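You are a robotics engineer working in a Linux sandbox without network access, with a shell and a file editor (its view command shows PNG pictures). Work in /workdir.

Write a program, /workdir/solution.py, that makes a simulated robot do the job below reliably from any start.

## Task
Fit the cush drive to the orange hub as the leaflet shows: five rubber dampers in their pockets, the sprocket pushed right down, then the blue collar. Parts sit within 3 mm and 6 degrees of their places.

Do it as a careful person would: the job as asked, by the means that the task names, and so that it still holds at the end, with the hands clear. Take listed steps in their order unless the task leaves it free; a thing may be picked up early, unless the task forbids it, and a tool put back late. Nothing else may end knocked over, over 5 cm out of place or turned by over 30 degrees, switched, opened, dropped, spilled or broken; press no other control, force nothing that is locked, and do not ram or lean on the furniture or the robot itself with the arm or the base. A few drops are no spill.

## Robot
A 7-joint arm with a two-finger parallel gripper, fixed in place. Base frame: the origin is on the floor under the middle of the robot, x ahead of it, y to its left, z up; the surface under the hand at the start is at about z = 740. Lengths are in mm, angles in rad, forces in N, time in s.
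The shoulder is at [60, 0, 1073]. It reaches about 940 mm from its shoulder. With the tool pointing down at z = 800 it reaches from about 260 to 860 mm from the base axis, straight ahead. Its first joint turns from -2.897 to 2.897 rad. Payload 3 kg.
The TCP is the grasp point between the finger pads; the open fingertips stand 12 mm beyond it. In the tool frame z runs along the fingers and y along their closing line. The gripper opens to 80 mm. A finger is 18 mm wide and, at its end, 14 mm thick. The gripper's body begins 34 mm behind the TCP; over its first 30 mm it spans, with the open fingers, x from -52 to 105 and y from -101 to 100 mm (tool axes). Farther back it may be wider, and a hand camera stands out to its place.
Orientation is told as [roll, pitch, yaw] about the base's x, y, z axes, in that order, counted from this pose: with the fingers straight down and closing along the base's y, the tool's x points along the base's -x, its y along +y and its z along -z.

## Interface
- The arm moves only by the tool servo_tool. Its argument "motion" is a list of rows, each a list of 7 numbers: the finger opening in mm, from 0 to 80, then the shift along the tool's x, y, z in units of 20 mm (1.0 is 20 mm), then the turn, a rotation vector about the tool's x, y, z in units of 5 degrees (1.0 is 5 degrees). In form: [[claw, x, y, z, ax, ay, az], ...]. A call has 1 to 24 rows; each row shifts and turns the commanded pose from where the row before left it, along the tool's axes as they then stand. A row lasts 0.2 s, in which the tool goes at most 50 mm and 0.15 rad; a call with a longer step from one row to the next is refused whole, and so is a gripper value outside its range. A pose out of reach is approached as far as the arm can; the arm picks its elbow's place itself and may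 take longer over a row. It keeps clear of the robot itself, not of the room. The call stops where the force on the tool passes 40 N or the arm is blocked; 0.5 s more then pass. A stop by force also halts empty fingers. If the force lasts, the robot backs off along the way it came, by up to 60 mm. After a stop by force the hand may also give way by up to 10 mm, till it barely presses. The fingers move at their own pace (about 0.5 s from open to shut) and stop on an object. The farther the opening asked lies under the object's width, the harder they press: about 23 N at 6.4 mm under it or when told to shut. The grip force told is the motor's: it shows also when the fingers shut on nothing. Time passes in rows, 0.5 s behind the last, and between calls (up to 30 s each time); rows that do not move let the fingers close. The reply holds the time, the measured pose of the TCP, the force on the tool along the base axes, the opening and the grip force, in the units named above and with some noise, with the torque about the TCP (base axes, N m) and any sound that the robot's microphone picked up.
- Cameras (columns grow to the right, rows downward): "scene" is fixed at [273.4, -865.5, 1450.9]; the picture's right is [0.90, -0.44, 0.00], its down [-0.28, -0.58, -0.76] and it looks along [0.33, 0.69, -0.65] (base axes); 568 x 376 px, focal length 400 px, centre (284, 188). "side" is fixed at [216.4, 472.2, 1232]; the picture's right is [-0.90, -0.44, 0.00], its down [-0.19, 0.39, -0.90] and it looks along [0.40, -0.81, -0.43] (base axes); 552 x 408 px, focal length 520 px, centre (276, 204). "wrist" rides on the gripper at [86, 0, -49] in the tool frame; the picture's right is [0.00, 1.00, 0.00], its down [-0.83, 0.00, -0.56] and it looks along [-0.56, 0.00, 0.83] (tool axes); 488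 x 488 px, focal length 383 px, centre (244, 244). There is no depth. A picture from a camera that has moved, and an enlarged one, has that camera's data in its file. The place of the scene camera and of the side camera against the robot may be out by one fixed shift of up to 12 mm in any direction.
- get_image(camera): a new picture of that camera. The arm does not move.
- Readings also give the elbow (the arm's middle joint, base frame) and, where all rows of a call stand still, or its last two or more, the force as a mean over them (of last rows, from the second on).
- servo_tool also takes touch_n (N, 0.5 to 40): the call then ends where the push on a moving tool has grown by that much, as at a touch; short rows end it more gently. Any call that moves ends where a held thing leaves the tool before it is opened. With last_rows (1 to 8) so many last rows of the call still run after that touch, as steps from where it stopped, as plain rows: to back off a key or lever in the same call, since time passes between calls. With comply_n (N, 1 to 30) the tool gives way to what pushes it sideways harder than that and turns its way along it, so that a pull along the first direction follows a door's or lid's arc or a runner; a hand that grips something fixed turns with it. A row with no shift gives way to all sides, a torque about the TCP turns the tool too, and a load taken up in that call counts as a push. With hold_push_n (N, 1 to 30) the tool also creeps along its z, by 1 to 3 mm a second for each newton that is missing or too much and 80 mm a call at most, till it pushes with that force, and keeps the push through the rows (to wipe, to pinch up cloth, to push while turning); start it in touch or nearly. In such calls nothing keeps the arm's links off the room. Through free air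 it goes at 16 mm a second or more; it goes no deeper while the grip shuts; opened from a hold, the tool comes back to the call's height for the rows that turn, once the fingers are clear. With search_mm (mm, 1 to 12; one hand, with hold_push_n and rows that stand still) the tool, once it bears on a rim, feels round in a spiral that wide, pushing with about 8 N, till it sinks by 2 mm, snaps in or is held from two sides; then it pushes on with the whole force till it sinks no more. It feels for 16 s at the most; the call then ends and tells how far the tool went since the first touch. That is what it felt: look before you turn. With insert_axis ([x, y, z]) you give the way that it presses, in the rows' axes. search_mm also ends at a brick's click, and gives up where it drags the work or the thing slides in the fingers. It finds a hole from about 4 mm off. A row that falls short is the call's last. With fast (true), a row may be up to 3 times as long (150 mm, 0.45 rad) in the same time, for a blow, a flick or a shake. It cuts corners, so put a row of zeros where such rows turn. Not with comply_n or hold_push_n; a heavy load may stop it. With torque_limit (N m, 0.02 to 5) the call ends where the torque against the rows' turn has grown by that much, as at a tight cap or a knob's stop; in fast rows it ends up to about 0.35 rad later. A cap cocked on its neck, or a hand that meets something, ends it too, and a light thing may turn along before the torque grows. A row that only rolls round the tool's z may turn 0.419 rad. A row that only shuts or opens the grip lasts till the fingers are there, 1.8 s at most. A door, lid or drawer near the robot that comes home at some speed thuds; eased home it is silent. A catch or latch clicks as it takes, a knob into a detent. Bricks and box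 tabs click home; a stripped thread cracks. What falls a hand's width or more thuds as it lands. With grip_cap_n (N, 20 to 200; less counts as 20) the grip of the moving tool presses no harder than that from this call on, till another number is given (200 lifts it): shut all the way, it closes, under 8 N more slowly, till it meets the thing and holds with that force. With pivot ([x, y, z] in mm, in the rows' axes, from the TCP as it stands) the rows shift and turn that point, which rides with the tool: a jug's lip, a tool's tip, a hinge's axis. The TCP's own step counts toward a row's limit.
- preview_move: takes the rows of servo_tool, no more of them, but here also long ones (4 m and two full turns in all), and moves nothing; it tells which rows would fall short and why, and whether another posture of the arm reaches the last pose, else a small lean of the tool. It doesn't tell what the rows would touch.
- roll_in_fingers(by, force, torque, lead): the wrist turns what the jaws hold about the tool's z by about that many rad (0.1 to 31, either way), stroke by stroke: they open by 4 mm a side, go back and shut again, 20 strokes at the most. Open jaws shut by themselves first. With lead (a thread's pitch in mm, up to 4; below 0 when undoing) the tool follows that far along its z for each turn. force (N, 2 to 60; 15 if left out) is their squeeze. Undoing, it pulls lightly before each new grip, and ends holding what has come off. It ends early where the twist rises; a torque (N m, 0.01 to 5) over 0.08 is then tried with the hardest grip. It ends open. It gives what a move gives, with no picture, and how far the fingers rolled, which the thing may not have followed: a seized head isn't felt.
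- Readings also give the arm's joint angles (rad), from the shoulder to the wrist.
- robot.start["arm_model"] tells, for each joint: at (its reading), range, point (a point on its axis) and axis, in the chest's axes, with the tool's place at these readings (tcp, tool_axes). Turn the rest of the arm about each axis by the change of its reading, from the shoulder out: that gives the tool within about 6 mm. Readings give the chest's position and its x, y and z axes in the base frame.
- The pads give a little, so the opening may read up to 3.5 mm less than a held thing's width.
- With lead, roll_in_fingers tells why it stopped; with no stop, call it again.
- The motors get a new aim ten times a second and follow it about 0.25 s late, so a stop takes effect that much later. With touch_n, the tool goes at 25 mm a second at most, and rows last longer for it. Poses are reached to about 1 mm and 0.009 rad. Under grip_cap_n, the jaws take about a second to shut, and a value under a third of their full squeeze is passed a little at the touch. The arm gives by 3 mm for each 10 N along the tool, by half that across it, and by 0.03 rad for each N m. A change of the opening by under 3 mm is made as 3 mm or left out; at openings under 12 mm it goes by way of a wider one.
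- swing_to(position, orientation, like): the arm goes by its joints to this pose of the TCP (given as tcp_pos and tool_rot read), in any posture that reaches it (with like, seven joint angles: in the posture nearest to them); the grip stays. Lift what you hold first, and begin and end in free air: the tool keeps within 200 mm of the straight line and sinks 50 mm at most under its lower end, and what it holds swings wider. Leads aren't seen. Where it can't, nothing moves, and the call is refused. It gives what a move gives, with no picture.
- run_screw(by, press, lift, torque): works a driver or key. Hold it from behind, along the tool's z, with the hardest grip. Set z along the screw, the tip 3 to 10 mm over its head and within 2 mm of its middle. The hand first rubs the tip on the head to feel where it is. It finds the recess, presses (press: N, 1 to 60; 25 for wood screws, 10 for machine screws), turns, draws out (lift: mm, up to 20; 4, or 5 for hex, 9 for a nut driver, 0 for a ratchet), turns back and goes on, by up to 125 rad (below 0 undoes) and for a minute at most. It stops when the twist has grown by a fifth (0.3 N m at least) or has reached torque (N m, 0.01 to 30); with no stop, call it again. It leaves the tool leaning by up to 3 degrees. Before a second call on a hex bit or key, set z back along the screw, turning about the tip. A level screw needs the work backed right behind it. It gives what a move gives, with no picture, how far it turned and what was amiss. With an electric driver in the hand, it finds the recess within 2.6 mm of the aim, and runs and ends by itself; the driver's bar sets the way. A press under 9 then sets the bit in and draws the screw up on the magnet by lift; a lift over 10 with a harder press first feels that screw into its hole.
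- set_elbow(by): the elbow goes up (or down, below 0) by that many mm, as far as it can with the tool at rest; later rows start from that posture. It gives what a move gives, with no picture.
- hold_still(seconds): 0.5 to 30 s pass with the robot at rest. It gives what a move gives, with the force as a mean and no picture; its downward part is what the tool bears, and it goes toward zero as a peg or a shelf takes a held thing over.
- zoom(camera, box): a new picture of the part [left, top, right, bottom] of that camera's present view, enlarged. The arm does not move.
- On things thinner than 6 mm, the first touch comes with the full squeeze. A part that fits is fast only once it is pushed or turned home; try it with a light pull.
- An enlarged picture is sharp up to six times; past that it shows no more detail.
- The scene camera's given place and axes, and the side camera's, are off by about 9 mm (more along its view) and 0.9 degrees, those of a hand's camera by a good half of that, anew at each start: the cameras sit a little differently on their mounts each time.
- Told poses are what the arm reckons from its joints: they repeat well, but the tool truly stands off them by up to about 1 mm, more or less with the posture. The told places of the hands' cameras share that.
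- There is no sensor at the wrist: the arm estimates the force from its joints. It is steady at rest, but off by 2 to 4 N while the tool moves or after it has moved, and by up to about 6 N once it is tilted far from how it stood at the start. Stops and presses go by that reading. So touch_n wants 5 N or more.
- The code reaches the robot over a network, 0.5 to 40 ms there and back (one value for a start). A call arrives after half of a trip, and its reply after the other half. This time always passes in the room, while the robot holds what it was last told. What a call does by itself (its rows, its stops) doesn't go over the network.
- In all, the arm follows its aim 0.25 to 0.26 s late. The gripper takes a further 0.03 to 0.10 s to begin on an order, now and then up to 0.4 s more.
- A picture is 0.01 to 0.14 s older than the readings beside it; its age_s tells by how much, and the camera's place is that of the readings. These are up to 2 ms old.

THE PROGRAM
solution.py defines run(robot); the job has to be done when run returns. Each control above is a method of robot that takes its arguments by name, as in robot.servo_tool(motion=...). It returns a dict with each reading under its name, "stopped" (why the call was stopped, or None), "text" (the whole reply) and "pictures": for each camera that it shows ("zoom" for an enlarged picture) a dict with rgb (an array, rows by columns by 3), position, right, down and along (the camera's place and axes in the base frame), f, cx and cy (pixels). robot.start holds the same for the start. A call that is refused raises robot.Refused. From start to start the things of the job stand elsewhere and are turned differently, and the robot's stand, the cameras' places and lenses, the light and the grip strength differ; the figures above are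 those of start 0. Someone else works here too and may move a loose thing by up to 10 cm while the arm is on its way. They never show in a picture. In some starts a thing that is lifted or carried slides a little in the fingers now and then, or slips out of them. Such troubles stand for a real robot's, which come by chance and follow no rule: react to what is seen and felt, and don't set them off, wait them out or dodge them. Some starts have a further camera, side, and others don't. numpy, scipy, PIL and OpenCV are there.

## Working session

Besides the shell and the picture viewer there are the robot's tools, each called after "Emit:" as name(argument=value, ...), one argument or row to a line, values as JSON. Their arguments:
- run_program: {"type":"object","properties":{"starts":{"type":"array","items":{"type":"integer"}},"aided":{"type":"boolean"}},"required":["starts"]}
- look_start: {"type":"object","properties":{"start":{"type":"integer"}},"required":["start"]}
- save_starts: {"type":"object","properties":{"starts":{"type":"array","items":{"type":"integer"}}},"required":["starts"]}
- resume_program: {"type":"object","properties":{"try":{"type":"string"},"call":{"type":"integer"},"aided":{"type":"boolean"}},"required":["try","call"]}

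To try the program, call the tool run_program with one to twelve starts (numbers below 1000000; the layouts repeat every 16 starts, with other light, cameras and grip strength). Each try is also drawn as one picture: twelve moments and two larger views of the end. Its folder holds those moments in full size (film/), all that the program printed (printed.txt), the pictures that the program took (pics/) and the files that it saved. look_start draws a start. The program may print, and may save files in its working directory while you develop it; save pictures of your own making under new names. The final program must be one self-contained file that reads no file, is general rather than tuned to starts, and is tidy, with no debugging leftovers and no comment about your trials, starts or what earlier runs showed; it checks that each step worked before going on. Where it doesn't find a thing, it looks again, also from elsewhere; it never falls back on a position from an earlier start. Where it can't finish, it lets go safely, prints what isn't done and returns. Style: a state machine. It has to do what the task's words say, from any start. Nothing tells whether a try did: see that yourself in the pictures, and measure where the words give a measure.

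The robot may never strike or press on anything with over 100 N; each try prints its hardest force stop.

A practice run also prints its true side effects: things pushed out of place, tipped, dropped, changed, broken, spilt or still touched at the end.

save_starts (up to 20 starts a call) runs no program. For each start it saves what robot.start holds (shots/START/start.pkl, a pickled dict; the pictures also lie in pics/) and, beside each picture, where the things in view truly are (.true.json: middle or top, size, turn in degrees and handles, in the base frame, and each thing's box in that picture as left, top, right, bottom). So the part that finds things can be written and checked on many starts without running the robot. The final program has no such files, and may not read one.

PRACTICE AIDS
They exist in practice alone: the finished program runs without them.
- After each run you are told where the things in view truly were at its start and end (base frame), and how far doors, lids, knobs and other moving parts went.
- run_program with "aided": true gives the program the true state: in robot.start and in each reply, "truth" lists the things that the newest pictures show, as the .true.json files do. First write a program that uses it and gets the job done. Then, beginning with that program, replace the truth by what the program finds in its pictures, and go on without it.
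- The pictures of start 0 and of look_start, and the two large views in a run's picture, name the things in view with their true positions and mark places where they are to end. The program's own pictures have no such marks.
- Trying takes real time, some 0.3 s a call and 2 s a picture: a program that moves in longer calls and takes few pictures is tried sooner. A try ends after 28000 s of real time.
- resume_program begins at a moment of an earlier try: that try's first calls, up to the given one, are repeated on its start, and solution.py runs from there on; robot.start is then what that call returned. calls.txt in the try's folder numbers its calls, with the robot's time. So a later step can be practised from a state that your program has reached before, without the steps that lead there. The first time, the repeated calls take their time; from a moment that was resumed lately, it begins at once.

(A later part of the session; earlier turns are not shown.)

```bash
cd /workdir; cat src/c_arm.py
```

```text
# ----------------------------------------------------------------------- arm

SHOULDER = np.array([60.0, 0.0, 1073.0])
UPPER_ARM, FOREARM, FOREARM_KINK = 326.6, 392.8, 0.2117
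HAND_LENGTH, WRIST_OFFSET = 207.0, 88.0
FOREARM_RADIUS, FOREARM_BULGE = 60.0, 70.0
TWIST_MIDDLE, TWIST_SPAN = 0.785, 2.862
ELBOW_UP = (-0.45, 0.0, 2.4, 0.0, 1.2, 0.0)
ROWS_PER_CALL = 24


class Blocked(Exception):
    """The arm was stopped on its way, or has no clear way."""


class Dropped(Exception):
    """The part is no longer between the fingers."""


def azimuth_of(point):
    return heading(point - SHOULDER)


def radius_of(point):
    return norm((point - SHOULDER)[:2])


def around_shoulder(azimuth, radius, z):
    return circle(radius, z, [azimuth], SHOULDER)[0]


def limbs(tool):
    """With the elbow up: the wrist from the shoulder, and the directions of the forearm and the wrist's offset.

    The last is given twice: as it is, and as it would be if the wrist did not swing sideways.
    """
    along = tool[:3, 2]
    flange = tool[:3, 3] - HAND_LENGTH * along - SHOULDER
    across = outward = unit(np.cross(along, np.cross(UP, flange)))
    for _ in range(3):
        wrist = flange - WRIST_OFFSET * across
        stretch = norm(wrist)
        cosine = (stretch ** 2 + FOREARM ** 2 - UPPER_ARM ** 2) / (2 * stretch * FOREARM)
        dip = np.arccos(np.clip(cosine, -1, 1)) + FOREARM_KINK - np.arcsin(wrist[2] / stretch)
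        forearm = np.append(np.cos(dip) * unit(wrist[:2]), -np.sin(dip))
        sideways = forearm - (forearm @ along) * along - (forearm @ outward) * outward
        across = unit(sideways + max(forearm @ outward, 0.3) * outward)
    return wrist, forearm, across, outward


def posture(tool):
    """The arm's stretch, its wrist's downward bend and sideways swing, and the hand's twist."""
    wrist, forearm, across, outward = limbs(tool)
    twist = TWIST_MIDDLE + wrapped(np.arctan2(-across @ tool[:3, 1], -across @ tool[:3, 0]) - TWIST_MIDDLE)
    return norm(wrist), np.arcsin(forearm @ outward), np.arccos(min(1, across @ outward)), twist


def forearm_core(tool):
    """Points along the middle of the forearm, and of the bulge beside its wrist end."""
    wrist, forearm, across, _ = limbs(tool)
    line = SHOULDER + wrist - np.arange(0, 280, 35)[:, None] * forearm
    return np.vstack([line, line[:5] + FOREARM_BULGE * np.cross(across, tool[:3, 2])])


def effort(tool):
    """Zero where the arm holds this pose with ease, infinite where it cannot."""
    stretch, bend, swing, twist = posture(tool)
    if not 290 < stretch < 708 or bend < -0.3 or (bend < 0.2 and swing > 0.7):
        return np.inf
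    strains = [(stretch - 670) / 25, (0.5 - bend) / 0.15, (swing - 0.8) / 0.2,
               (abs(twist - TWIST_MIDDLE) - TWIST_SPAN + 0.15) / 0.2]
    return np.square(np.maximum(strains, 0)).sum()


def station_of(tool, twist=None):
    """Azimuth, radius, height, yaw past the azimuth, pitch and roll; the yaw runs on with the hand's twist."""
    roll, pitch, yaw = Rotation.from_matrix((tool @ FINGERS_DOWN)[:3, :3]).as_euler("xyz")
    azimuth, twist = azimuth_of(tool[:3, 3]), posture(tool)[3] if twist is None else twist
    return np.array([azimuth, radius_of(tool[:3, 3]), tool[2, 3],
                     twist + wrapped(yaw - azimuth - twist), pitch, roll])


def tool_at(station):
    return pose(around_shoulder(*station[:3]), station[0] + station[3], *station[4:]) @ FINGERS_DOWN


def sweep(stations, step):
    """Tool poses through the stations, no more than step apart."""
    poses = []
    for start, end in zip(stations, stations[1:]):
        change = end - start
        way = norm([change[0] * max(start[1], end[1]), *change[1:3]])
        turn = max(abs(change[0] + change[3]), abs(change[3])) + norm(change[4:])
        count = int(np.ceil(max(way / step, turn / min(0.14, 0.004 * step)) - 1e-6))
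        poses += [tool_at(start + change * (k + 1) / count) for k in range(count)]
    return poses


class Arm:
    """Moves the tool to poses, and keeps track of its aim and of what it holds."""

    def __init__(self, robot):
        self.robot, self.reading = robot, robot.start
        self.aim = self.tool
        self.claw = 80.0
        self.mount = CAMERA_MOUNT
        self.held_width = None

    @property
    def tool(self):
        return pose(self.reading["tcp_pos"], *self.reading["tool_rot"][::-1]) @ FINGERS_DOWN

    @property
    def opening(self):
        return self.reading["opening"]

    @property
    def station(self):
        return station_of(self.aim, -self.reading["joint angles"][6])

    def follow(self, poses, **options):
        """Runs through the poses; tells whether it got to the last."""
        for first in range(0, len(poses), ROWS_PER_CALL):
            chunk = poses[first:first + ROWS_PER_CALL]
            steps = [inv(start) @ end for start, end in zip([self.aim] + chunk, chunk)]
            rows = [np.r_[self.claw, step[:3, 3] / 20, twist_between(np.eye(4), step)[3:] / np.radians(5)]
                    for step in steps]
            self.reading = self.robot.servo_tool(motion=np.array(rows).tolist(), **options)
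            error = twist_between(chunk[-1], self.tool)
            reached = not self.reading["stopped"] and alike(chunk[-1], self.tool, 8, 0.08)
            on_aim = reached and alike(chunk[-1], self.tool, 1.8, 0.02)
            self.aim = nudged(chunk[-1], 0.3 * error) if on_aim else self.tool
            if self.held_width and self.opening < self.held_width - 9:
                self.held_width = None
                raise Dropped
            if not reached:
                return False
        return True

    def line(self, target, step=20.0, **options):
        """Goes straight to the target; tells whether it got there."""
        twist = twist_between(self.aim, target)
        count = int(max(norm(twist[:3]) / step, norm(twist[3:]) / 0.08)) + 1
        return self.follow([nudged(self.aim, twist * (k + 1) / count) for k in range(count)], **options)

    def move(self, target, step=20.0):
        if not self.line(target, step):
            raise Blocked

    def rise(self, height, step=20.0):
        self.move(raised(self.aim, height), step)

    def raise_elbow(self):
        """Turning the hand far swings the elbow out; this brings it back over the line to the wrist."""
        elbow = np.array(self.reading["elbow"]) - SHOULDER
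        flange = placed(self.tool, (0, 0, -HAND_LENGTH)) - SHOULDER
        twist = self.reading["joint angles"][6] + TWIST_MIDDLE
        if abs(elbow @ unit(np.cross(UP, flange))) > 70 and abs(twist) < TWIST_SPAN - 0.3:
            self.reading = self.robot.set_elbow(by=150)

    @property
    def wound_up(self):
        return abs(self.reading["joint angles"][2]) > 1.5

    def swing(self, position):
        """Goes there by the joints, with the elbow up and the hand straight; the way must be high and free."""
        azimuth = float(azimuth_of(position))
        with suppress(self.robot.Refused):
            self.reading = self.robot.swing_to(position=position.tolist(), orientation=[0.0, 0.0, azimuth],
                                               like=[azimuth, *ELBOW_UP])
        self.aim = self.tool

    def set_claw(self, opening):
        self.held_width = None
        if opening != self.claw:
            self.claw = opening
            self.follow([self.aim])

    def take_hold(self, width):
        """Shuts the fingers; tells whether something of that width is between them."""
        self.set_claw(0)
        if width - 7 < self.opening < width + 2.5:
            self.held_width = width
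        return self.held_width is not None

    def push(self, force, direction, seconds):
        axis = self.aim[:3, :3].T @ direction
        self.follow([self.aim] * round(seconds / 0.2), hold_push_n=force, insert_axis=axis.tolist())
        self.aim = pressed = self.tool
        self.line(shifted(pressed, -15 * direction), 10)
        return pressed

    def look(self):
        self.reading = self.robot.hold_still(seconds=0.5)
        view = View(self.robot.get_image(camera="wrist")["pictures"]["wrist"], self.tool, self.opening)
        view.camera = self.tool @ self.mount
        return view

    def fixed_views(self):
        cameras = [name for name in self.robot.start["pictures"] if name != "wrist"]
        return [View(self.robot.get_image(camera=name)["pictures"][name]) for name in cameras]

    def viewpoint(self, point, yaw, distance, lean=0.0, side=0.0):
        """The tool pose that puts the point that far before the camera, and that far to its side."""
        tool = hand_pose((0, 0, 0), yaw, lean)
        return shifted(tool, point - placed(tool @ self.mount, (side, 0, distance)))
```

```bash
cd /workdir; cat src/e_job.py
```

```text
# ----------------------------------------------------------------------- job

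ORDER = (DAMPER, SPROCKET, COLLAR)
STATE_LIMIT = 600
# Yaw past the hub's azimuth, distance, lean and sideways offset of the views that calibrate the camera.
CALIBRATION_VIEWS = ((0.0, 240, 0.0, 0), (-1.3, 250, -0.2, 60), (0.3, 280, -0.35, -60),
                     (1.5, 230, 0.17, 40), (2.9, 250, -0.15, -40))
# Yaws past its azimuth from which a fallen part is looked at, and the leans tried at each.
EXAMINING_YAWS = (-1.6, -0.3, 1.0, 2.2, 3.3)
EXAMINING_LEANS = (0.1, -0.1, -0.3, -0.5, 0.3, 0.5)
# Where a part is tried about its seat, in turn, if it does not go in: x, y and yaw.
FEEL_OFFSETS = ((0, 0, 0), (0, 0, 0), (-1.2, 0, 0), (1.2, 0, 0), (0, 1.2, 0.02), (0, -1.2, -0.02))


class Job:
    """The state machine: each state is a method that returns the next state."""

    def __init__(self, robot):
        self.arm, self.bench = Arm(robot), Bench()
        self.plan = self.hold = self.seat = self.guess = None
        self.lookouts, self.old_guesses, self.push_ends = [], [], []
        self.tries = Counter()

    def run(self):
        state = self.unwind
        for _ in range(STATE_LIMIT):
            try:
                state = state()
            except Dropped:
                state = self.after_drop
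            except (Blocked, self.arm.robot.Refused):
                state = self.back_off
            if state is None:
                return
        self.give_up()

    # -- helpers

    @property
    def shape(self):
        """The kind of part whose turn it is."""
        return next((shape for shape in ORDER if self.bench.missing(shape)), None)

    def tried(self, what, limit):
        """Counts a try at something for the part in turn; tells whether that is over the limit."""
        self.tries[what] += 1
        return self.tries[what] > limit

    def way_to(self, target):
        if self.hold is None:
            return self.bench.route(self.arm.station, target, hand_skin(80), 40)
        skin = np.vstack([hand_skin(self.plan.grip.opening), placed(self.hold, part_skin(self.shape))])
        return self.bench.route(self.arm.station, target, skin, 30)

    def travel(self, way):
        if way is None or not self.arm.follow(way):
            raise Blocked
        self.arm.raise_elbow()

    def look_from(self, *tools):
        """A picture from the first of these poses that the arm can get to, or None."""
        for tool in tools:
            way = self.way_to(tool)
            if way is not None:
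                self.travel(way)
                return self.arm.look()
        return None

    def overview(self, azimuth):
        return hand_pose(around_shoulder(azimuth, 420, self.bench.level + 380), azimuth)

    def views_of(self, spot, yaw, distance, leans):
        """Poses to look at a spot from; the later ones, less turned and farther off, are for spots far out."""
        choices = itertools.product((1, 0.7, 0.4), (0, 80), leans)
        tools = [self.arm.viewpoint(spot, azimuth_of(spot) + share * yaw, distance + more, lean)
                 for share, more, lean in choices]
        return [tool for tool in tools if effort(tool) < 12]

    def plan_search(self, near):
        """Lists where to look: at that place, over the whole bench, then all round the hub."""
        centre = np.append(self.bench.hub[:2, 3], self.bench.level)
        spots = [np.append(near[:2], centre[2]), *(centre + circle(170, 0, 6))]
        close = [self.views_of(spot, 0, 360, (-0.4, -0.2, 0, 0.2)) for spot in spots]
        wide = [[self.overview(azimuth_of(centre) + turn)] for turn in (0, -0.45, 0.45, 0.9, -0.9)]
        self.lookouts, self.old_guesses = close[:1] + wide + close[1:], []

    def measure_hold(self):
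        """Finds how the part sits between the fingers; gives the picture if it shows that."""
        view, shape = self.arm.look(), self.shape
        clear = view.clear(bodies_of(part for part in self.bench.fitted + self.bench.loose if part.shape is shape))
        fit = fit_held(view, shape, self.plan.grip, self.hold, clear)
        if fit.support < 0.62:
            return None
        self.hold = inv(view.tool) @ fit.frame
        return view

    def let_go(self):
        self.hold = None
        self.arm.set_claw(self.plan.grip.opening)

    def carry_aside(self):
        """Brings the held part over the open bench; gives the rest that it will take there."""
        arm, opening = self.arm, self.plan.grip.opening
        rest = best_rest(self.shape, self.hold, opening) or Rest(0, -arm.tool[2, :3], 1)
        tool = self.bench.spot_aside(arm.station, self.shape, self.hold, opening, rest)
        self.travel(None if tool is None else self.way_to(raised(tool, 30)))
        return rest

    def put_down(self):
        """Lowers the held part till it touches, and lets go; gives its pose."""
        arm = self.arm
        lowest = placed(arm.aim @ self.hold, part_skin(self.shape))[:, 2].min()
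        arm.line(raised(arm.aim, self.bench.level - 5 - lowest), 4, touch_n=6)
        frame = arm.tool @ self.hold
        self.let_go()
        arm.rise(50)
        return frame

    # -- states

    def unwind(self):
        """High above the bench, the arm takes the posture that all its moves are planned for."""
        arm = self.arm
        home = self.overview(arm.station[0])
        safe_height = home[2, 3] - 50
        if arm.tool[2, 3] < safe_height:
            arm.follow(self.way_to(home) or [])
        if arm.tool[2, 3] > safe_height:
            arm.swing(home[:3, 3])
        return self.find_hub if arm.mount is CAMERA_MOUNT else self.choose

    def find_hub(self):
        """Looks down where the fixed cameras suggest the hub, and failing that all round the robot."""
        top = ROUGH_BENCH_LEVEL + HUB.height
        hints = [azimuth_of(spot) for view in self.arm.fixed_views()
                 for spot in wheel_spots(view, HUB, top) if radius_of(spot) < 900]
        here = self.arm.station[0]
        for azimuth in hints[:2] + sorted(np.arange(-2.0, 2.1, 0.5), key=lambda a: abs(a - here)):
            view = self.look_from(self.overview(azimuth))
            for spot in wheel_spots(view, HUB, top) if view else []:
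                fit = fit_wheel(view, HUB, spot)
                if fit.support > 0.5 and fit.visible > 0.7:
                    self.bench.hub = fit.frame
                    self.bench.surveys = [view]
                    return self.survey
        return self.give_up

    def survey(self):
        """Views to either side of the hub show the loose parts and what must not be touched."""
        bench = self.bench
        for turn in (-0.45, 0.45):
            view = self.look_from(self.overview(azimuth_of(bench.hub[:3, 3]) + turn))
            bench.surveys += [view] if view else []
        bench.plate = find_plate(bench.surveys, bench.hub, bench.level)
        bench.leaflet = find_leaflet(bench.surveys, bench.hub, bench.level)
        return self.calibrate

    def calibrate(self):
        """Views of the hub from all round give its place and the hand camera's true mount."""
        bench, arm = self.bench, self.arm
        centre, views, fits = bench.hub[:3, 3], [], []
        for yaw, distance, lean, side in CALIBRATION_VIEWS:
            yaw += azimuth_of(centre) + 0.2 * self.tries["calibrate"]
            view = self.look_from(arm.viewpoint(centre, yaw, distance, lean, side))
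            fit = fit_wheel(view, HUB, centre) if view else Fit(None)
            if fit.support > 0.5:
                views.append(view)
                fits.append(fit)
        hub, mount, error = calibrate(views, fits) if len(views) > 3 else (None, None, np.inf)
        if error > 0.7 + 0.3 * self.tries["calibrate"]:
            return self.give_up if self.tried("calibrate", 3) else self.calibrate
        bench.hub, arm.mount = hub, mount
        for view in bench.surveys + views:
            view.camera = view.tool @ mount
        bench.plate = find_plate(bench.surveys, hub, bench.level)
        bench.leaflet = find_leaflet(bench.surveys + views, hub, bench.level)
        for view in bench.surveys + views:
            bench.note(view)
        self.plan_search(centre)
        return self.choose

    def choose(self):
        """Picks the next part and its grip, after a search if any of its kind is not accounted for."""
        bench = self.bench
        if self.shape is None:
            return self.finish
        if self.arm.wound_up and not self.tried("unwind", 2):
            return self.unwind
        if bench.unseen(self.shape) and self.lookouts:
            return self.search
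        self.plan = bench.plan(self.shape, self.arm.station)
        if self.plan:
            return self.approach
        if self.tried("search", 2):
            return self.give_up
        bench.loose = [part for part in bench.loose if part.shape is not self.shape]
        self.plan_search(bench.hub[:3, 3])
        return self.search

    def search(self):
        """Looks from the next place for parts that are not accounted for."""
        bench = self.bench
        self.arm.claw = 80
        view = self.look_from(*self.lookouts[0])
        if view:
            bench.note(view)
            for guess in bench.strays(view, self.shape) if bench.unseen(self.shape) else []:
                if all(old.shape is not guess.shape or norm((guess.middle - old.middle)[:2]) > 60
                       for old in self.old_guesses):
                    self.guess = guess
                    self.old_guesses.append(guess)
                    return self.turn_over if guess.shape is UPTURNED else self.examine
        del self.lookouts[0]
        return self.choose

    def turn_over(self):
        """Rolls an upturned sprocket back onto its vanes, or first drags it to where there is room for that."""
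        arm, spot, grip = self.arm, self.guess.middle, UPTURNED.grip
        view = self.look_from(*self.views_of(spot, 0, 320, (-0.5, -0.3, -0.1, 0.1)))
        fit = fit_wheel(view, UPTURNED, spot, tilt=0.05) if view else Fit(None)
        moves = self.bench.righting(arm.station, fit.frame) if fit.support > 0.55 else None
        if moves is None or self.tried("turn over", 6):
            return self.choose
        route, tools = moves
        arm.claw = grip.opening
        self.travel(route)
        if arm.line(tools[0], 4, touch_n=8) and arm.take_hold(grip.width):
            arm.follow(tools[1:])
        arm.set_claw(grip.opening)
        arm.move(arm.aim @ pose((0, 0, -HOVER)), 3)
        self.plan_search(arm.aim[:3, 3])
        arm.rise(100)
        return self.choose

    def examine(self):
        """Looks at a fallen part from several sides, to find how it lies."""
        bench, shape, spot = self.bench, self.shape, self.guess.middle
        self.arm.claw, distance = 80, 330 if shape is SPROCKET else 250
        views = [self.look_from(*self.views_of(spot, yaw, distance, EXAMINING_LEANS)) for yaw in EXAMINING_YAWS]
        views = [view for view in views if view]
        if not views:
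            return self.choose
        frame = fit_fallen(views, self.guess, bench.level, bench.bodies(), bench.look_alikes(shape))
        if frame is None:
            return self.choose
        self.seat = next((seat for seat in bench.free_seats(shape) if alike(frame, seat, 14, 0.35)), None)
        if self.seat is not None and not self.tried("push in", 2):
            return self.press
        bench.loose.append(Part(shape, frame, examined=True))
        return self.choose

    def approach(self):
        """Hovers over the part and looks again, since it may have been moved."""
        bench, arm = self.bench, self.arm
        if self.tried("approach", 40):
            return self.give_up
        arm.claw = self.plan.grip.opening
        self.travel(self.way_to(self.plan.backed(HOVER)))
        known, spot = len(bench.loose), self.plan.part.middle
        found = bench.note(arm.look())
        plan = bench.plan(self.shape, arm.station)
        if plan is None or (len(bench.loose) < known and bench.unseen(self.shape)):
            self.plan_search(spot)
            return self.choose
        self.plan, part = plan, plan.part
        if not alike(arm.aim, plan.backed(HOVER), 20, 0.3):
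            return self.approach
        if part.examined or (part in found and part.seen_from < 230 and part.support > 0.75):
            self.tries["unclear"] = 0
            return self.grasp
        if not self.tried("unclear", 1):
            return self.approach
        bench.loose.remove(part)
        self.guess = part
        return self.examine

    def grasp(self):
        """Takes the part and lifts it; the opening and a picture tell whether and how it is held."""
        bench, arm, plan = self.bench, self.arm, self.plan
        arm.claw = plan.grip.opening
        arm.move(plan.backed(HOVER - 10))
        arm.move(plan.backed(35))
        held = arm.line(plan.tool, 4, touch_n=8) and arm.take_hold(plan.grip.width)
        bench.loose.remove(plan.part)
        self.plan_search(plan.part.middle)
        if not held:
            bench.failed_grips.append(plan.tool)
            self.let_go()
            arm.move(plan.backed(HOVER))
            bench.note(arm.look())
            return self.choose
        self.hold = inv(arm.tool) @ plan.tool @ plan.hold
        arm.move(plan.backed(40), 12)
        self.measure_hold()
        return self.carry if plan.direct else self.set_aside

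    def set_aside(self):
        """Puts the part down on the open bench, where it can be taken with a better grip."""
        bench, shape = self.bench, self.shape
        if self.tried("set aside", 12):
            return self.give_up
        rest, before = self.carry_aside(), self.hold
        if self.measure_hold() and not alike(before, self.hold, 10, 0.2):
            return self.set_aside
        part = Part(shape, self.put_down())
        bench.detour_cost += DETOUR_COST
        self.plan_search(part.middle)
        if rest.regrips:
            self.guess = part
            return self.examine
        bench.loose.append(Part(shape, pose(np.append(part.middle[:2], bench.level), heading(part.frame[:3, 0]))))
        return self.choose

    def carry(self):
        """Brings the part over its seat, and lines it up by a picture that shows it with the hub."""
        bench, shape, before = self.bench, self.shape, self.hold
        self.seat = bench.best_seat(self.arm.station, shape, self.hold, self.plan.grip.opening)[1]
        way = None
        if self.seat is not None and self.plan.direct and not self.tried("carry", 9):
            way = self.way_to(raised(self.seat, bench.gate_over(self.seat)) @ inv(self.hold))
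        if way is None:
            self.tries["carry"] = 0
            return self.set_aside
        self.travel(way)
        view = self.measure_hold()
        if view is None:
            return self.set_aside
        if not alike(before, self.hold, 3, 0.08):
            return self.carry
        clear = view.clear(bodies_of([Part(shape, view.tool @ self.hold), *bench.fitted]), 5)
        fit = refine({view: FAR * clear}, HUB, bench.hub, (0.5, 0.5, 0.1, 1e-4, 1e-4, 0.002), (4, 2, 2))
        if fit.support > 0.5:
            self.seat = fit.frame @ inv(bench.hub) @ self.seat
        return self.insert

    def insert(self):
        """Lowers the part as far as the fingers have room, and lets go once it is well in."""
        arm, shape = self.arm, self.shape
        x, y, yaw = FEEL_OFFSETS[self.tries["insert"] % len(FEEL_OFFSETS)]
        if self.tried("insert", 20):
            return self.give_up
        fitting, seated = shape.fitting, self.seat @ pose((x, y, 0), yaw) @ inv(self.hold)
        skin = hand_skin(self.plan.grip.opening)
        lowest = next((up for up in np.arange(0, fitting.release, 0.5)
                       if self.bench.clearance([raised(seated, up)], skin) > 1), fitting.release - 1)
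        arm.move(raised(seated, self.bench.gate_over(self.seat) - 4))
        arm.move(raised(seated, fitting.mouth + 6), 15)
        arm.line(raised(seated, lowest), 3, touch_n=fitting.touch)
        if arm.tool[2, 3] - seated[2, 3] > fitting.release:
            arm.move(raised(seated, self.bench.gate_over(self.seat)), 12)
            return self.carry
        top = placed(arm.tool @ self.hold, part_skin(shape))[:, 2].max()
        self.let_go()
        arm.rise(max(5, top + 5 - placed(arm.tool, skin)[:, 2].min()), 10)
        return self.press

    def press(self):
        """Pushes the part home with the fingertips; where they stop tells whether it is seated."""
        arm, shape = self.arm, self.shape
        spot, tips = placed(self.seat, shape.fitting.push_point), fingertips(shape.fitting.push_opening)
        tool = hand_pose(spot, heading(-self.seat[:3, 0] if shape is DAMPER else -arm.aim[:3, 0]), shape.lean)
        tool = tool @ pose((0, 0, PAD_MIDDLE[2] - FINGERTIP))
        tool = raised(tool, spot[2] - placed(tool, tips)[:, 2].min())
        if norm((arm.aim - tool)[:3, 3]) > 50:
            self.travel(self.way_to(raised(tool, 30)))
        arm.set_claw(shape.fitting.push_opening)
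        arm.move(raised(tool, max(15, placed(arm.aim, tips)[:, 2].min() - spot[2])))
        home, tolerance = (np.median(self.push_ends), 1.8) if self.push_ends else (0.0, 2.5)
        for force in (20, 28):
            met = not arm.line(raised(tool, -6), 3, touch_n=7)
            end = (arm.push(force, -UP, 2.4) if met else arm.tool)[2, 3] - tool[2, 3]
            if end < home + tolerance:
                break
        arm.move(raised(tool, max(end, 0) + 20), 10)
        arm.claw = 80
        arm.move(raised(tool, GATE + 10))
        if abs(end - home) > tolerance:
            self.guess = Part(shape, raised(self.seat, end - home))
            return self.examine
        self.push_ends.append(end)
        return self.inspect

    def inspect(self):
        """A look at the hub confirms that the part stayed in its seat."""
        bench, view, part = self.bench, self.arm.look(), Part(self.shape, self.seat)
        if not colour_share(view, part, view.clear()) < 0.2:
            bench.fitted.append(part)
            bench.failed_grips, bench.detour_cost = [], DETOUR_COST
            self.tries.clear()
        bench.note(view)
        self.plan_search(part.middle)
        return self.choose

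    def after_drop(self):
        """Gets clear of a part that has slipped out, and has it searched for."""
        self.plan_search(self.arm.tool[:3, 3])
        self.hold = None
        self.arm.rise(25)
        self.arm.claw = 80
        self.arm.rise(35)
        return self.choose

    def back_off(self):
        """Rises after a move that could not be made, and goes on by another way."""
        if self.tried("back off", 6):
            return self.give_up
        self.arm.line(raised(self.arm.aim, 50))
        if self.hold is not None:
            return self.carry
        del self.lookouts[:1]
        if self.plan:
            self.bench.failed_grips.append(self.plan.tool)
        return self.unwind

    def finish(self):
        self.arm.line(raised(self.arm.aim, 60))
        print("The cush drive is fitted.")

    def give_up(self):
        """Puts down whatever is held, lifts the hand clear and tells what is left to do."""
        for step in (self.carry_aside, self.put_down):
            with suppress(Blocked, Dropped, self.arm.robot.Refused):
                if self.arm.held_width:
                    step()
        self.arm.held_width = None
        self.arm.line(raised(self.arm.aim, 60))
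        left = [f"{self.bench.missing(shape)} x {shape.name}" for shape in ORDER if self.bench.missing(shape)]
        print("Not fitted:", ", ".join(left))


def run(robot):
    Job(robot).run()
```

```bash
cd /workdir; cat src/d_bench.py; cat src/z_dev.py
```

```text
# --------------------------------------------------------------------- bench

ROUGH_BENCH_LEVEL = 740.0
HOVER = 70.0
DETOUR_COST = 8.0
GATE = Hub.axle_height + 14
ROLL_STEP, ROLL_PAST_UPRIGHT = np.radians((6, 108))
LEANS = np.radians(np.arange(-50, 36, 5))
# Turns of the hand off a grip's line, about the upright and about the level: the part follows as it is squeezed.
SKEWS = ((0, 0), (0.25, 0), (-0.25, 0), (0, 0.2), (0, -0.2))


@dataclass
class Plan:
    """Take the part with the tool there; it then goes to a seat (direct), or aside for a better grip."""
    part: Part
    grip: Grip
    tool: np.ndarray
    way_out: np.ndarray
    hold: np.ndarray
    direct: bool

    def backed(self, distance):
        return shifted(self.tool, distance * self.way_out)


@dataclass
class Rest:
    """A way to put a held part down: which way is down for the tool, and the regrips still needed after it."""
    cost: float
    down: np.ndarray
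    regrips: int


def cheapest(ratings):
    """A rating yields costs that add up, and then returns its choice; gives the cheapest choice, or None."""
    heap = [(0.0, k, rating) for k, rating in enumerate(ratings)]
    while heap:
        total, k, rating = heapq.heappop(heap)
        try:
            total += next(rating)
        except StopIteration as end:
            return end.value
        if total < np.inf:
            heapq.heappush(heap, (total, k, rating))
    return None


def in_range(part):
    return 290 < radius_of(part.middle) < 1000


def required(condition):
    return 0.0 if condition else np.inf


def best_rest(shape, hold, opening):
    """The best rest for a part held like this, or None. Let go a little askew, it tips onto the nearest face."""
    corners, along, best = placed(hold, part_skin(shape)), np.array([0, 0, 1]), None
    for (face, regrips), askew in itertools.product(shape.rests, (0, 0.15, 0.3, 0.45)):
        down, cost = hold[:3, :3] @ face, 40 * regrips + 20 * askew
        if down[2] > 0 and (best is None or cost < best.cost):
            down = unit(down + np.tan(askew) * unit(along - down[2] * down))
            lowest = (corners @ down).max()
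            if (HAND_CORNERS @ down).max() < lowest - 6 and (fingertips(opening) @ down).max() < lowest + 4:
                best = Rest(cost, down, regrips)
    return best


class Bench:
    """What is known of the things on the bench, and the ways between them."""

    def __init__(self):
        self.hub = self.plate = self.leaflet = None
        self.loose, self.fitted, self.surveys = [], [], []
        self.failed_grips, self.detour_cost = [], DETOUR_COST

    @property
    def level(self):
        return ROUGH_BENCH_LEVEL if self.hub is None else self.hub[2, 3] - HUB.height

    def missing(self, shape):
        return shape.count - sum(part.shape is shape for part in self.fitted)

    def unseen(self, shape):
        return sum(part.shape is shape for part in self.loose) < self.missing(shape)

    def due(self, shape):
        """The loose parts of this shape; if some lie on the hub, only those."""
        parts = [part for part in self.loose if part.shape is shape]
        return [part for part in parts if part.middle[2] > self.hub[2, 3] - HUB.pocket_depth] or parts

    def free_seats(self, shape):
        taken = [part.frame[:3, 3] for part in self.fitted if part.shape is shape]
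        return [seat for seat in shape.seats(self.hub) if all(norm(seat[:3, 3] - spot) > 20 for spot in taken)]

    def fixed_bodies(self):
        fixtures = ((self.hub, HUB.body + [HUB.axle]), (self.plate, PLATE), (self.leaflet, [LEAFLET]))
        bodies = [(frame, solid) for frame, solids in fixtures if frame is not None for solid in solids]
        return bodies + bodies_of(self.fitted)

    def bodies(self):
        return self.fixed_bodies() + bodies_of(self.loose)

    def look_alikes(self, shape):
        """The known bodies that may show the colour of this shape."""
        solids = {DAMPER: DAMPER.solids + [HUB.axle, SPROCKET.boss], SPROCKET: [], COLLAR: PLATE}[shape]
        return [(frame, solid) for frame, solid in self.bodies() if solid is LEAFLET or solid in solids]

    def clearance(self, tools, skin, limit=12.0, bodies=None):
        """The least gap, up to limit, between the skin at these tool poses and anything else."""
        points = np.vstack([placed(tool, skin) for tool in tools])
        low, high = points.min(0) - limit, points.max(0) + limit
        gap = min(limit, points[:, 2].min() - self.level)
        for frame, solid in self.bodies() if bodies is None else bodies:
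            corners = placed(frame, solid.corners)
            if (corners.max(0) > low).all() and (corners.min(0) < high).all():
                gap = min(gap, solid.distance(placed(inv(frame), points), limit))
        return gap

    def crowding(self, tools):
        """A cost that grows as the forearm comes near anything at these tool poses."""
        core = np.vstack([forearm_core(tool) for tool in tools])
        gap = self.clearance([np.eye(4)], core, FOREARM_RADIUS + 35) - FOREARM_RADIUS
        return (35 - gap) / 6 + required(gap > 10)

    def note(self, view):
        """Brings the list of loose parts up to date with a picture, and gives those found in it."""
        fallen = [part for part in self.loose if part.examined]
        clear, before = view.clear(self.fixed_bodies() + bodies_of(fallen)), self.loose
        self.loose = [part for part in fallen if not colour_share(view, part, view.clear()) < 0.3]
        for shape in (shape for shape in (DAMPER, SPROCKET, COLLAR) if self.missing(shape)):
            found = [part for part in find_parts(view, shape, self.level, clear) if in_range(part)]
            for part in (part for part in before if part.shape is shape and part not in fallen):
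                again = [other for other in found if norm(other.middle - part.middle) < 30]
                if again and again[0].seen_from > 1.5 * part.seen_from and colour_share(view, part, clear) > 0.85:
                    found.remove(again[0])
                elif again or colour_share(view, part, clear) < 0.4:
                    continue
                self.loose.append(part)
            self.loose += found
        return [part for part in self.loose if part not in before]

    def strays(self, view, shape):
        """Guesses of parts, where patches of this shape's colour belong to nothing known; the largest first."""
        on_hub = view.cover([(self.hub, HUB.body[0])] + bodies_of(self.fitted))
        known = view.foremost(self.look_alikes(shape), self.bodies(), 3)
        colour = view.colours[shape.colour] & view.clear() & ~known & (view.bench_top | on_hub)
        found = []
        for blob, pixel in blobs(cv2.morphologyEx(colour.astype(np.uint8), cv2.MORPH_OPEN, np.ones((4, 4))), 40):
            level = self.level + HUB.height * (on_hub[blob].mean() > 0.5)
            guess = Part(shape, pose(view.point(pixel, level + shape.middle[2]) - shape.middle))
            share = blob.sum() / max(1, view.cover(guess.bodies).sum())
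            if 0.15 < share < 2.5 and norm(guess.middle - view.eye) < 600 and in_range(guess):
                found.append((share, guess))
        guesses = [guess for _, guess in sorted(found, key=lambda item: -item[0])]
        if shape is SPROCKET:
            spots = wheel_spots(view, UPTURNED, self.level + UPTURNED.height, colour)
            guesses = [Part(UPTURNED, pose(spot)) for spot in spots] + guesses
        return guesses

    def route(self, start, target, skin, step, bodies=None):
        """Poses from the station start to the target: up, across as low as is clear, and down.

        Where reach demands it, the way across is tucked in toward the arm, or made with the hand upright.
        """
        end = station_of(target)
        if effort(target) + self.crowding([target]) == np.inf or self.clearance([target], skin) < 0:
            return None
        for lift, tuck, upright in sorted(itertools.product(range(0, 330, 30), (0, 60, 160), (0, 50)), key=sum):
            top, outmost = min(start[2], end[2]) + lift, max(start[1], end[1]) - tuck
            stations = [start, start.copy(), start.copy(), end.copy(), end.copy(), end]
            for station in stations[1:5]:
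                station[2] = max(station[2], top)
            for station in stations[2:4]:
                station[1] = min(station[1], outmost)
                station[4:] *= not upright
            across = sweep(stations[1:5], 30)
            if all(effort(tool) < np.inf and self.clearance([tool], skin, 12, bodies) >= 12
                   and self.crowding([tool]) < np.inf for tool in across):
                return sweep(stations, step)
        return None

    def gate_over(self, seat):
        return self.hub[2, 3] + GATE - seat[2, 3]

    def rate_seat(self, station, shape, seat, hold, opening):
        """The hand must reach the seat, and have room to bring the part in far enough to let it go."""
        tool = seat @ inv(hold)
        cost = max(effort(raised(tool, 10)), effort(raised(tool, self.gate_over(seat))))
        cost += 0.1 * abs(station_of(tool)[3] - station[3])
        yield cost
        way = [raised(tool, shape.fitting.release + up) for up in (-1, 30)]
        yield required(self.clearance(way, HAND_SKIN) > 4 and self.clearance(way, hand_skin(opening)) > 0)
        return cost, seat

    def best_seat(self, station, shape, hold, opening):
        ratings = (self.rate_seat(station, shape, seat, hold, opening) for seat in self.free_seats(shape))
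        return cheapest(ratings) or (np.inf, None)

    def rate_grip(self, station, part, grip, axis, lean, skew):
        """A grip is good if it is near, easy to hold, and lets the part go straight to a seat."""
        shape, upright = part.shape, part.frame[:3, 2]
        own_lean = np.arctan2(upright[1] * axis[0] - upright[0] * axis[1], upright[2]) if upright[2] > 0.45 else 0
        yield ((lean - own_lean - shape.lean) / 0.25) ** 2 + 30 * norm(skew) + 0.3 * (not grip.fits)
        point, yaw, roll = placed(part.frame, grip.point), heading(axis) - np.pi / 2, np.arcsin(axis[2])
        tool = hand_pose(point, yaw + skew[0], lean, roll + skew[1])
        lift = max(0, self.level + 2.5 - placed(tool, fingertips(grip.opening))[:, 2].min())
        tool, hold = raised(tool, lift), inv(raised(hand_pose(point, yaw, lean, roll), lift)) @ part.frame
        yield effort(tool) + required(lift < 8)
        change = station_of(tool) - station
        turn, way = abs(change[3]), norm([change[0] * station[1], change[1]])
        yield 0.25 * turn + 0.3 * (turn > 0.1) + 0.002 * way
        yield 20 * sum(alike(tool, other, 15, 0.2) for other in self.failed_grips)
        seat_cost = np.inf
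        if grip.fits and not any(skew) and (shape is not DAMPER or hold[0, 0] > 0.92):
            seat_cost = self.best_seat(station + change, shape, hold, grip.opening)[0]
        direct = seat_cost < np.inf
        if direct:
            yield min(seat_cost, DETOUR_COST)
        else:
            yield self.detour_cost
            rest = best_rest(shape, hold, grip.opening)
            yield rest.cost if rest else np.inf
        ways_out = (unit(UP - tool[2, 1] * tool[:3, 1]), -tool[:3, 2])
        cost, plan = cheapest(self.rate_way(station, Plan(part, grip, tool, way_out, hold, direct))
                              for way_out in ways_out) or (np.inf, None)
        yield cost
        return plan

    def rate_way(self, station, plan):
        """The way down to a grip, and out again with the part, costs more the tighter it is."""
        cost = effort(plan.backed(HOVER)) / 4 + self.crowding([plan.tool])
        yield cost + required(self.clearance([plan.tool], HAND_CORNERS) > 4)
        way = [plan.backed(back) for back in (0, 12, 25, 45, HOVER)]
        gap, wide = self.clearance(way, hand_skin(plan.grip.opening), 4.5), self.clearance(way, HAND_SKIN)
        others = self.fixed_bodies() + bodies_of(part for part in self.loose if part is not plan.part)
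        rub = -self.clearance(way[2:], placed(plan.hold, part_skin(plan.part.shape)), 0, others)
        tightness = 0.5 * (4.5 - gap) + 0.25 * (12 - wide) + rub
        yield tightness + required(gap > 1.8 and wide > 4)
        yield required(self.route(station, way[-1], hand_skin(80), 40) is not None)
        return cost + tightness, plan

    def plan(self, shape, station):
        """The cheapest way to take one of the parts whose turn it is, or None."""
        lines = [(part, grip, side * part.frame[:3, :3] @ grip.axis)
                 for part in self.due(shape) for grip in shape.grips for side in (1, -1)]
        return cheapest(self.rate_grip(station, part, grip, axis, lean, skew)
                        for part, grip, axis in lines if abs(axis[2]) < 0.7 for lean in LEANS for skew in SKEWS)

    def open_spots(self, near):
        """Places on the bare bench, with costs that favour room, easy reach and a short way from near."""
        for turn, radius in itertools.product(np.arange(-0.8, 0.81, 0.1), range(380, 731, 50)):
            spot = around_shoulder(azimuth_of(self.hub[:3, 3]) + turn, radius, self.level)
            if max(view.sample(view.colours["wood"], spot + circle(75)).mean() for view in self.surveys) > 0.75:
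                room = min(solid.distance(placed(inv(frame), [spot + 10 * UP]), 150)
                           for frame, solid in self.bodies())
                yield (150 - room) / 15 + abs(radius - 580) / 100 + norm(spot - near) / 400, spot

    def rate_spot(self, station, shape, hold, opening, rest, cost, spot, yaw):
        """A part goes down turned to suit the next grip; one that must be turned further, side on to the arm."""
        yield cost + 3 * abs(np.cos(yaw)) * (rest.regrips > 0)
        pitch, roll = -np.arcsin(rest.down[0]), np.arctan2(-rest.down[1], rest.down[2])
        tool = pose(spot, azimuth_of(spot) + yaw, pitch, roll) @ FINGERS_DOWN
        skin = np.vstack([hand_skin(opening), placed(hold, part_skin(shape))])
        tool = raised(tool, self.level - placed(tool, skin)[:, 2].min())
        yield effort(tool) + self.crowding([tool])
        if shape is DAMPER and not rest.regrips:
            yield abs(wrapped(heading(-(tool @ hold)[:3, 0]) - azimuth_of(spot) + 0.25))
        way = [raised(tool, up) for up in (1, 30, 60)]
        yield required(self.clearance(way, HAND_SKIN) > 5 and self.clearance(way, skin) > 0.5)
        yield required(self.route(station, way[1], skin, 30) is not None)
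        return tool

    def spot_aside(self, station, shape, hold, opening, rest):
        """The tool pose that puts the held part down in that rest, or None."""
        return cheapest(self.rate_spot(station, shape, hold, opening, rest, cost, spot, yaw)
                        for cost, spot in self.open_spots(tool_at(station)[:3, 3])
                        for yaw in np.arange(-2, 3.6, 0.25))

    def rate_handling(self, station, frames, yaw, lean):
        """The hand takes the upturned sprocket by the vane on its x axis, and moves it through the frames."""
        grip, frame = UPTURNED.grip, frames[0]
        hold = inv(frame) @ hand_pose(placed(frame, grip.point), heading(frame[:3, 0]) + yaw, lean)
        tools = [moved @ hold for moved in frames]
        way = [tools[0] @ pose((0, 0, -HOVER)), *tools, tools[-1] @ pose((0, 0, -HOVER))]
        cost = max(map(effort, way))
        yield cost + required(cost < 12 and abs(np.diff([posture(tool)[3] for tool in way])).max() < 0.6)
        yield self.crowding(way) + required(self.clearance(way, hand_skin(grip.opening)) > 3)
        route = self.route(station, way[0], hand_skin(80), 40, self.bodies() + Part(UPTURNED, frame).bodies)
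        yield required(route is not None)
        return route, tools

    def rate_roll(self, station, frame):
        """The sprocket rolls over the rim opposite its x axis till it is past upright, and falls the rest."""
        skin, frames = part_skin(UPTURNED), [frame]
        for _ in range(round(np.pi / ROLL_STEP)):
            lowest = skin[placed(frames[-1], skin)[:, 2].argmin()]
            rolled = nudged(frames[-1], np.r_[0, 0, 0, -ROLL_STEP * frame[:3, 1]], lowest)
            frames.append(raised(rolled, self.level + 0.5 - placed(rolled, skin)[:, 2].min()))
        landing = circle(110, self.level, 24, frames[-1][:2, 3])
        on_top = np.max([view.sample(view.bench_top, landing) for view in self.surveys], 0).mean()
        yield ((radius_of(landing.mean(0)) - 600) / 120) ** 2 + required(on_top > 0.9)
        yield required(self.clearance(frames[1:], skin) > 0)
        held = frames[:round(ROLL_PAST_UPRIGHT / ROLL_STEP) + 1]
        moves = cheapest(self.rate_handling(station, held, yaw, -lean * np.cos(yaw))
                         for lean in np.radians(np.arange(36, 67, 6)) for yaw in (0, np.pi))
        yield required(moves is not None)
        return moves

    def rate_drag(self, station, frame, cost, spot):
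        """The sprocket slides to a spot where it can be rolled, with the vane on its x axis side on to the arm."""
        turn = (azimuth_of(spot) - heading(frame[:3, 0])) % np.pi - np.pi / 2
        yield cost + abs(turn) + required(abs(turn) < SECTOR / 2)
        twist = np.r_[(spot - frame[:3, 3])[:2], 0, 0, 0, turn]
        count = int(max(norm(twist[:3]) / 8, abs(turn) / 0.04)) + 3
        frames = [nudged(frame, twist * k / count) for k in range(count + 1)]
        yield required(self.clearance([raised(moved, 5) for moved in frames[2:]], part_skin(UPTURNED)) > 0)
        yield required(cheapest([self.rate_roll(station, frames[-1])]) is not None)
        moves = cheapest(self.rate_handling(station, [moved @ pose(yaw=k * SECTOR) for moved in frames], yaw, lean)
                         for lean in np.radians((0, -15, 15, -30, 30)) for k in range(5) for yaw in (0, np.pi))
        yield required(moves is not None)
        return moves

    def righting(self, station, frame):
        """The route to an upturned sprocket and the tool poses that roll it over, or else drag it; or None."""
        frames = [frame @ pose(yaw=k * SECTOR) for k in range(5)]
        return (cheapest(self.rate_roll(station, frame) for frame in frames)
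                or cheapest(self.rate_drag(station, frame, cost, spot)
                            for cost, spot in self.open_spots(frame[:3, 3]) for frame in frames))


# ================================================================ development recorder
import pickle, time, traceback, functools, builtins
np.set_printoptions(precision=1, suppress=True, linewidth=200)
UPTURNED.name = "upturned"
def tilt_of(frame): return np.arccos(np.clip(frame[2, 2], -1, 1))
DEV = {"log": [], "n": 0, "truth": None, "job": None, "text": [], "notes": []}
def log(*a): DEV["text"].append(" ".join(str(x) for x in a))
def note(*a): log("!!", *a); DEV["notes"].append(" ".join(str(x) for x in a))

def _mid(fr, shape): return placed(fr, shape.middle if shape is not SPROCKET else (0, 0, 28))
def _desc(fr, shape=None):
    p = fr[:3, 3] if shape is None else _mid(fr, shape)
    return "%s y%.1f t%.1f" % (p, np.degrees(heading(fr[:3, 0])), np.degrees(tilt_of(fr)))

def _truth(fr, shape):
    th = [t for t in (DEV["truth"] or []) if shape.name in t["name"]]
    if not th: return ""
    b = min(th, key=lambda t: norm(np.array(t["centre"]) - _mid(fr, shape)))
    return " | true %s y%s t%s" % (b["centre"], b["yaw"], b["tilt"])

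class Spy:
    def __init__(self, robot):
        self._r = robot; self.start = robot.start; self.Refused = robot.Refused
    def __getattr__(self, name):
        f = getattr(self._r, name)
        def g(**k):
            if name == "servo_tool" and "tamper" in DEV: k = DEV["tamper"](self, k)
            r = f(**k); DEV["n"] += 1
            if "truth" in r and name == "get_image": DEV["truth"] = r["truth"] if isinstance(r["truth"], list) else None
            for line in r["text"].split("\n"):
                if "leant" in line or "touch" in line and "arm" in line and "stopped" not in line: note("LEANT#%d %s" % (DEV["n"], DEV.get("state")), line)
            if name == "servo_tool":
                opts = {a: b for a, b in k.items() if a != "motion"}
                snd = [l for l in r["text"].split("\n") if "sound" in l or "heard" in l]
                if opts or r["stopped"] or snd or DEV.get("verbose"):
                    log("      #%d t%.0f %drows %s -> %s F%s o%.1f g%.0f %s %s" % (DEV["n"], r["t"], len(k["motion"]), {a: b for a, b in opts.items() if a != "insert_axis"}, r["tcp_pos"], r["contact_force"], r["opening"], r["gripper_force"], "touch" if "as much as" in (r["stopped"] or "") else (r["stopped"] or "")[:200], snd or ""))
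            if name == "get_image":
                job = DEV["job"]
                DEV["log"].append(dict(n=DEV["n"], state=DEV.get("state"), camera=k["camera"], picture=r["pictures"][k["camera"]], tool=job.arm.tool, opening=job.arm.opening, truth=DEV["truth"], mount=job.arm.mount, hold=job.hold, hub=job.bench.hub, guess=job.guess and (job.guess.shape.name, job.guess.frame),
                    fitted=[(p.shape.name, p.frame) for p in job.bench.fitted], loose=[(p.shape.name, p.frame, p.examined) for p in job.bench.loose], leaflet=job.bench.leaflet, plate=job.bench.plate, grip=job.plan and (job.plan.part.shape.name, job.plan.part.shape.grips.index(job.plan.grip))))
            return r
        return g

def _state(name):
    f = getattr(Job, name)
    @functools.wraps(f)
    def g(self):
        last = DEV.get("state"); DEV["state"] = name; t = time.process_time()
        r = self.arm.reading
        if name != "choose": log("[%s] #%d t%.0f j3=%.2f j5=%.2f j6=%.2f j7=%.2f o%.1f" % (name, DEV["n"], r["t"], *np.array(r["joint angles"])[[2, 4, 5, 6]], r["opening"]))
        if name in ("after_drop", "back_off", "give_up"): note("%s@%s#%d" % (name, last, DEV["n"]), self.shape and self.shape.name, "z%.0f" % r["tcp_pos"][2], "hub%.0f" % (norm(np.array(r["tcp_pos"][:2]) - self.bench.hub[:2, 3]) if self.bench.hub is not None else -1))
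        DEV["counts"][name] += 1
        out = f(self)
        if name == "calibrate" or (name == "search" and not self.bench.unseen(self.shape)):
            log("   hub", _desc(self.bench.hub), "mount", twist_between(CAMERA_MOUNT, self.arm.mount) * [1, 1, 1, 1e3, 1e3, 1e3], "leaflet", None if self.bench.leaflet is None else _desc(self.bench.leaflet))
            for p in self.bench.loose: log("     ", p.shape.name, _desc(p.frame, p.shape), "from %.0f sup%.2f" % (p.seen_from, p.support))
        if name in ("choose", "approach") and self.plan and self.shape and out.__name__ in ("approach", "grasp", "examine"):
            p = self.plan; s = station_of(p.tool)
            log("   plan", p.part.shape.name, _desc(p.part.frame, p.part.shape) + (_truth(p.part.frame, p.part.shape) if name == "approach" else ""), "sup%.2f" % p.part.support, "grip", p.part.shape.grips.index(p.grip), "direct" if p.direct else "aside", "r%.0f yaw%.2f lean%.0f roll%.0f eff%.1f" % (s[1], s[3], -np.degrees(s[4]), np.degrees(s[5]), effort(p.tool)), "cpu%.1f" % (time.process_time() - t))
        if name == "press": log("   ends", np.array(self.push_ends))
        if name == "grasp" and out.__name__ == "choose": note("missed#%d" % DEV["n"], self.shape.name)
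        if name == "insert" and out.__name__ == "carry": note("noinsert#%d" % DEV["n"], self.shape.name)
        if name == "press" and out.__name__ != "inspect": note("notseated#%d" % DEV["n"], self.shape.name)
        if name == "carry" and out.__name__ == "set_aside": note("carry->aside#%d" % DEV["n"], self.shape.name)
        return out
    setattr(Job, name, g)

for _n in [n for n in vars(Job) if n in "find_hub survey calibrate choose search examine approach grasp set_aside carry insert press inspect take_out after_drop back_off finish give_up turn_over unwind".split()]: _state(_n)

def _wrap(name, after):
    f = globals()[name]
    def g(*a, **k):
        out = f(*a, **k); after(out, *a, **k); return out
    globals()[name] = g

def _held(o, view, shape, grip, hold, *a):
    d = twist_between(hold, inv(view.tool) @ o.frame) * [1, 1, 1, 57.3, 57.3, 57.3]
    log("   held sup%.2f vis%.2f" % (o.support, o.visible), _desc(o.frame, shape) + _truth(o.frame, shape), "d", d)
    if o.support < 0.72 or norm(d[:3]) > 2.5 or norm(d[3:]) > 3: note("held#%d %s sup%.2f d%.0fmm %.0fdeg" % (DEV["n"], shape.name[0], o.support, norm(d[:3]), norm(d[3:])))
_wrap("fit_held", _held)
_wrap("fit_fallen", lambda o, views, guess, *a: note("fallen#%d %s %dv" % (DEV["n"], guess.shape.name[0], len(views)), "none at %s" % guess.middle.round() if o is None else _desc(o, guess.shape) + _truth(o, guess.shape)))
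_wrap("calibrate", lambda o, *a: (note if o[2] > 0.45 or abs(o[0][2, 3] - 824) > 1 else log)("calibration error %.2f z%.1f" % (o[2], o[0][2, 3])))
_wrap("colour_share", lambda o, view, part, *a: DEV.get("state") == "inspect" and part.frame[2, 3] > 790 and (note if not o > 0.35 else log)("   share %.2f" % o))
_wrap("refine", lambda o, d, shape, start, *a: DEV.get("state") == "carry" and shape is HUB and o.support and log("   hub refit sup%.2f vis%.2f" % (o.support, o.visible), twist_between(start, o.frame) * [1, 1, 1, 57.3, 57.3, 57.3]))

def run(robot):
    spy = Spy(robot); job = DEV["job"] = Job(spy); DEV["n"] = 0; DEV["counts"] = Counter()
    for k in ("log", "text", "notes"): DEV[k].clear()
    t = time.time()
    try:
        DEV.get("main", Job.run)(job)
    except Exception:
        print(traceback.format_exc()[-700:])
    finally:
        print("; ".join(DEV["notes"])[:900])
        print({k: DEV["counts"][k] for k in ("search", "examine", "set_aside", "turn_over", "unwind") if DEV["counts"][k]}, "real %.0f" % (time.time() - t))
        open("log.txt", "w").write("\n".join(DEV["text"]) + "\n")
        pickle.dump(DEV["log"], open("log.pkl", "wb"))
```

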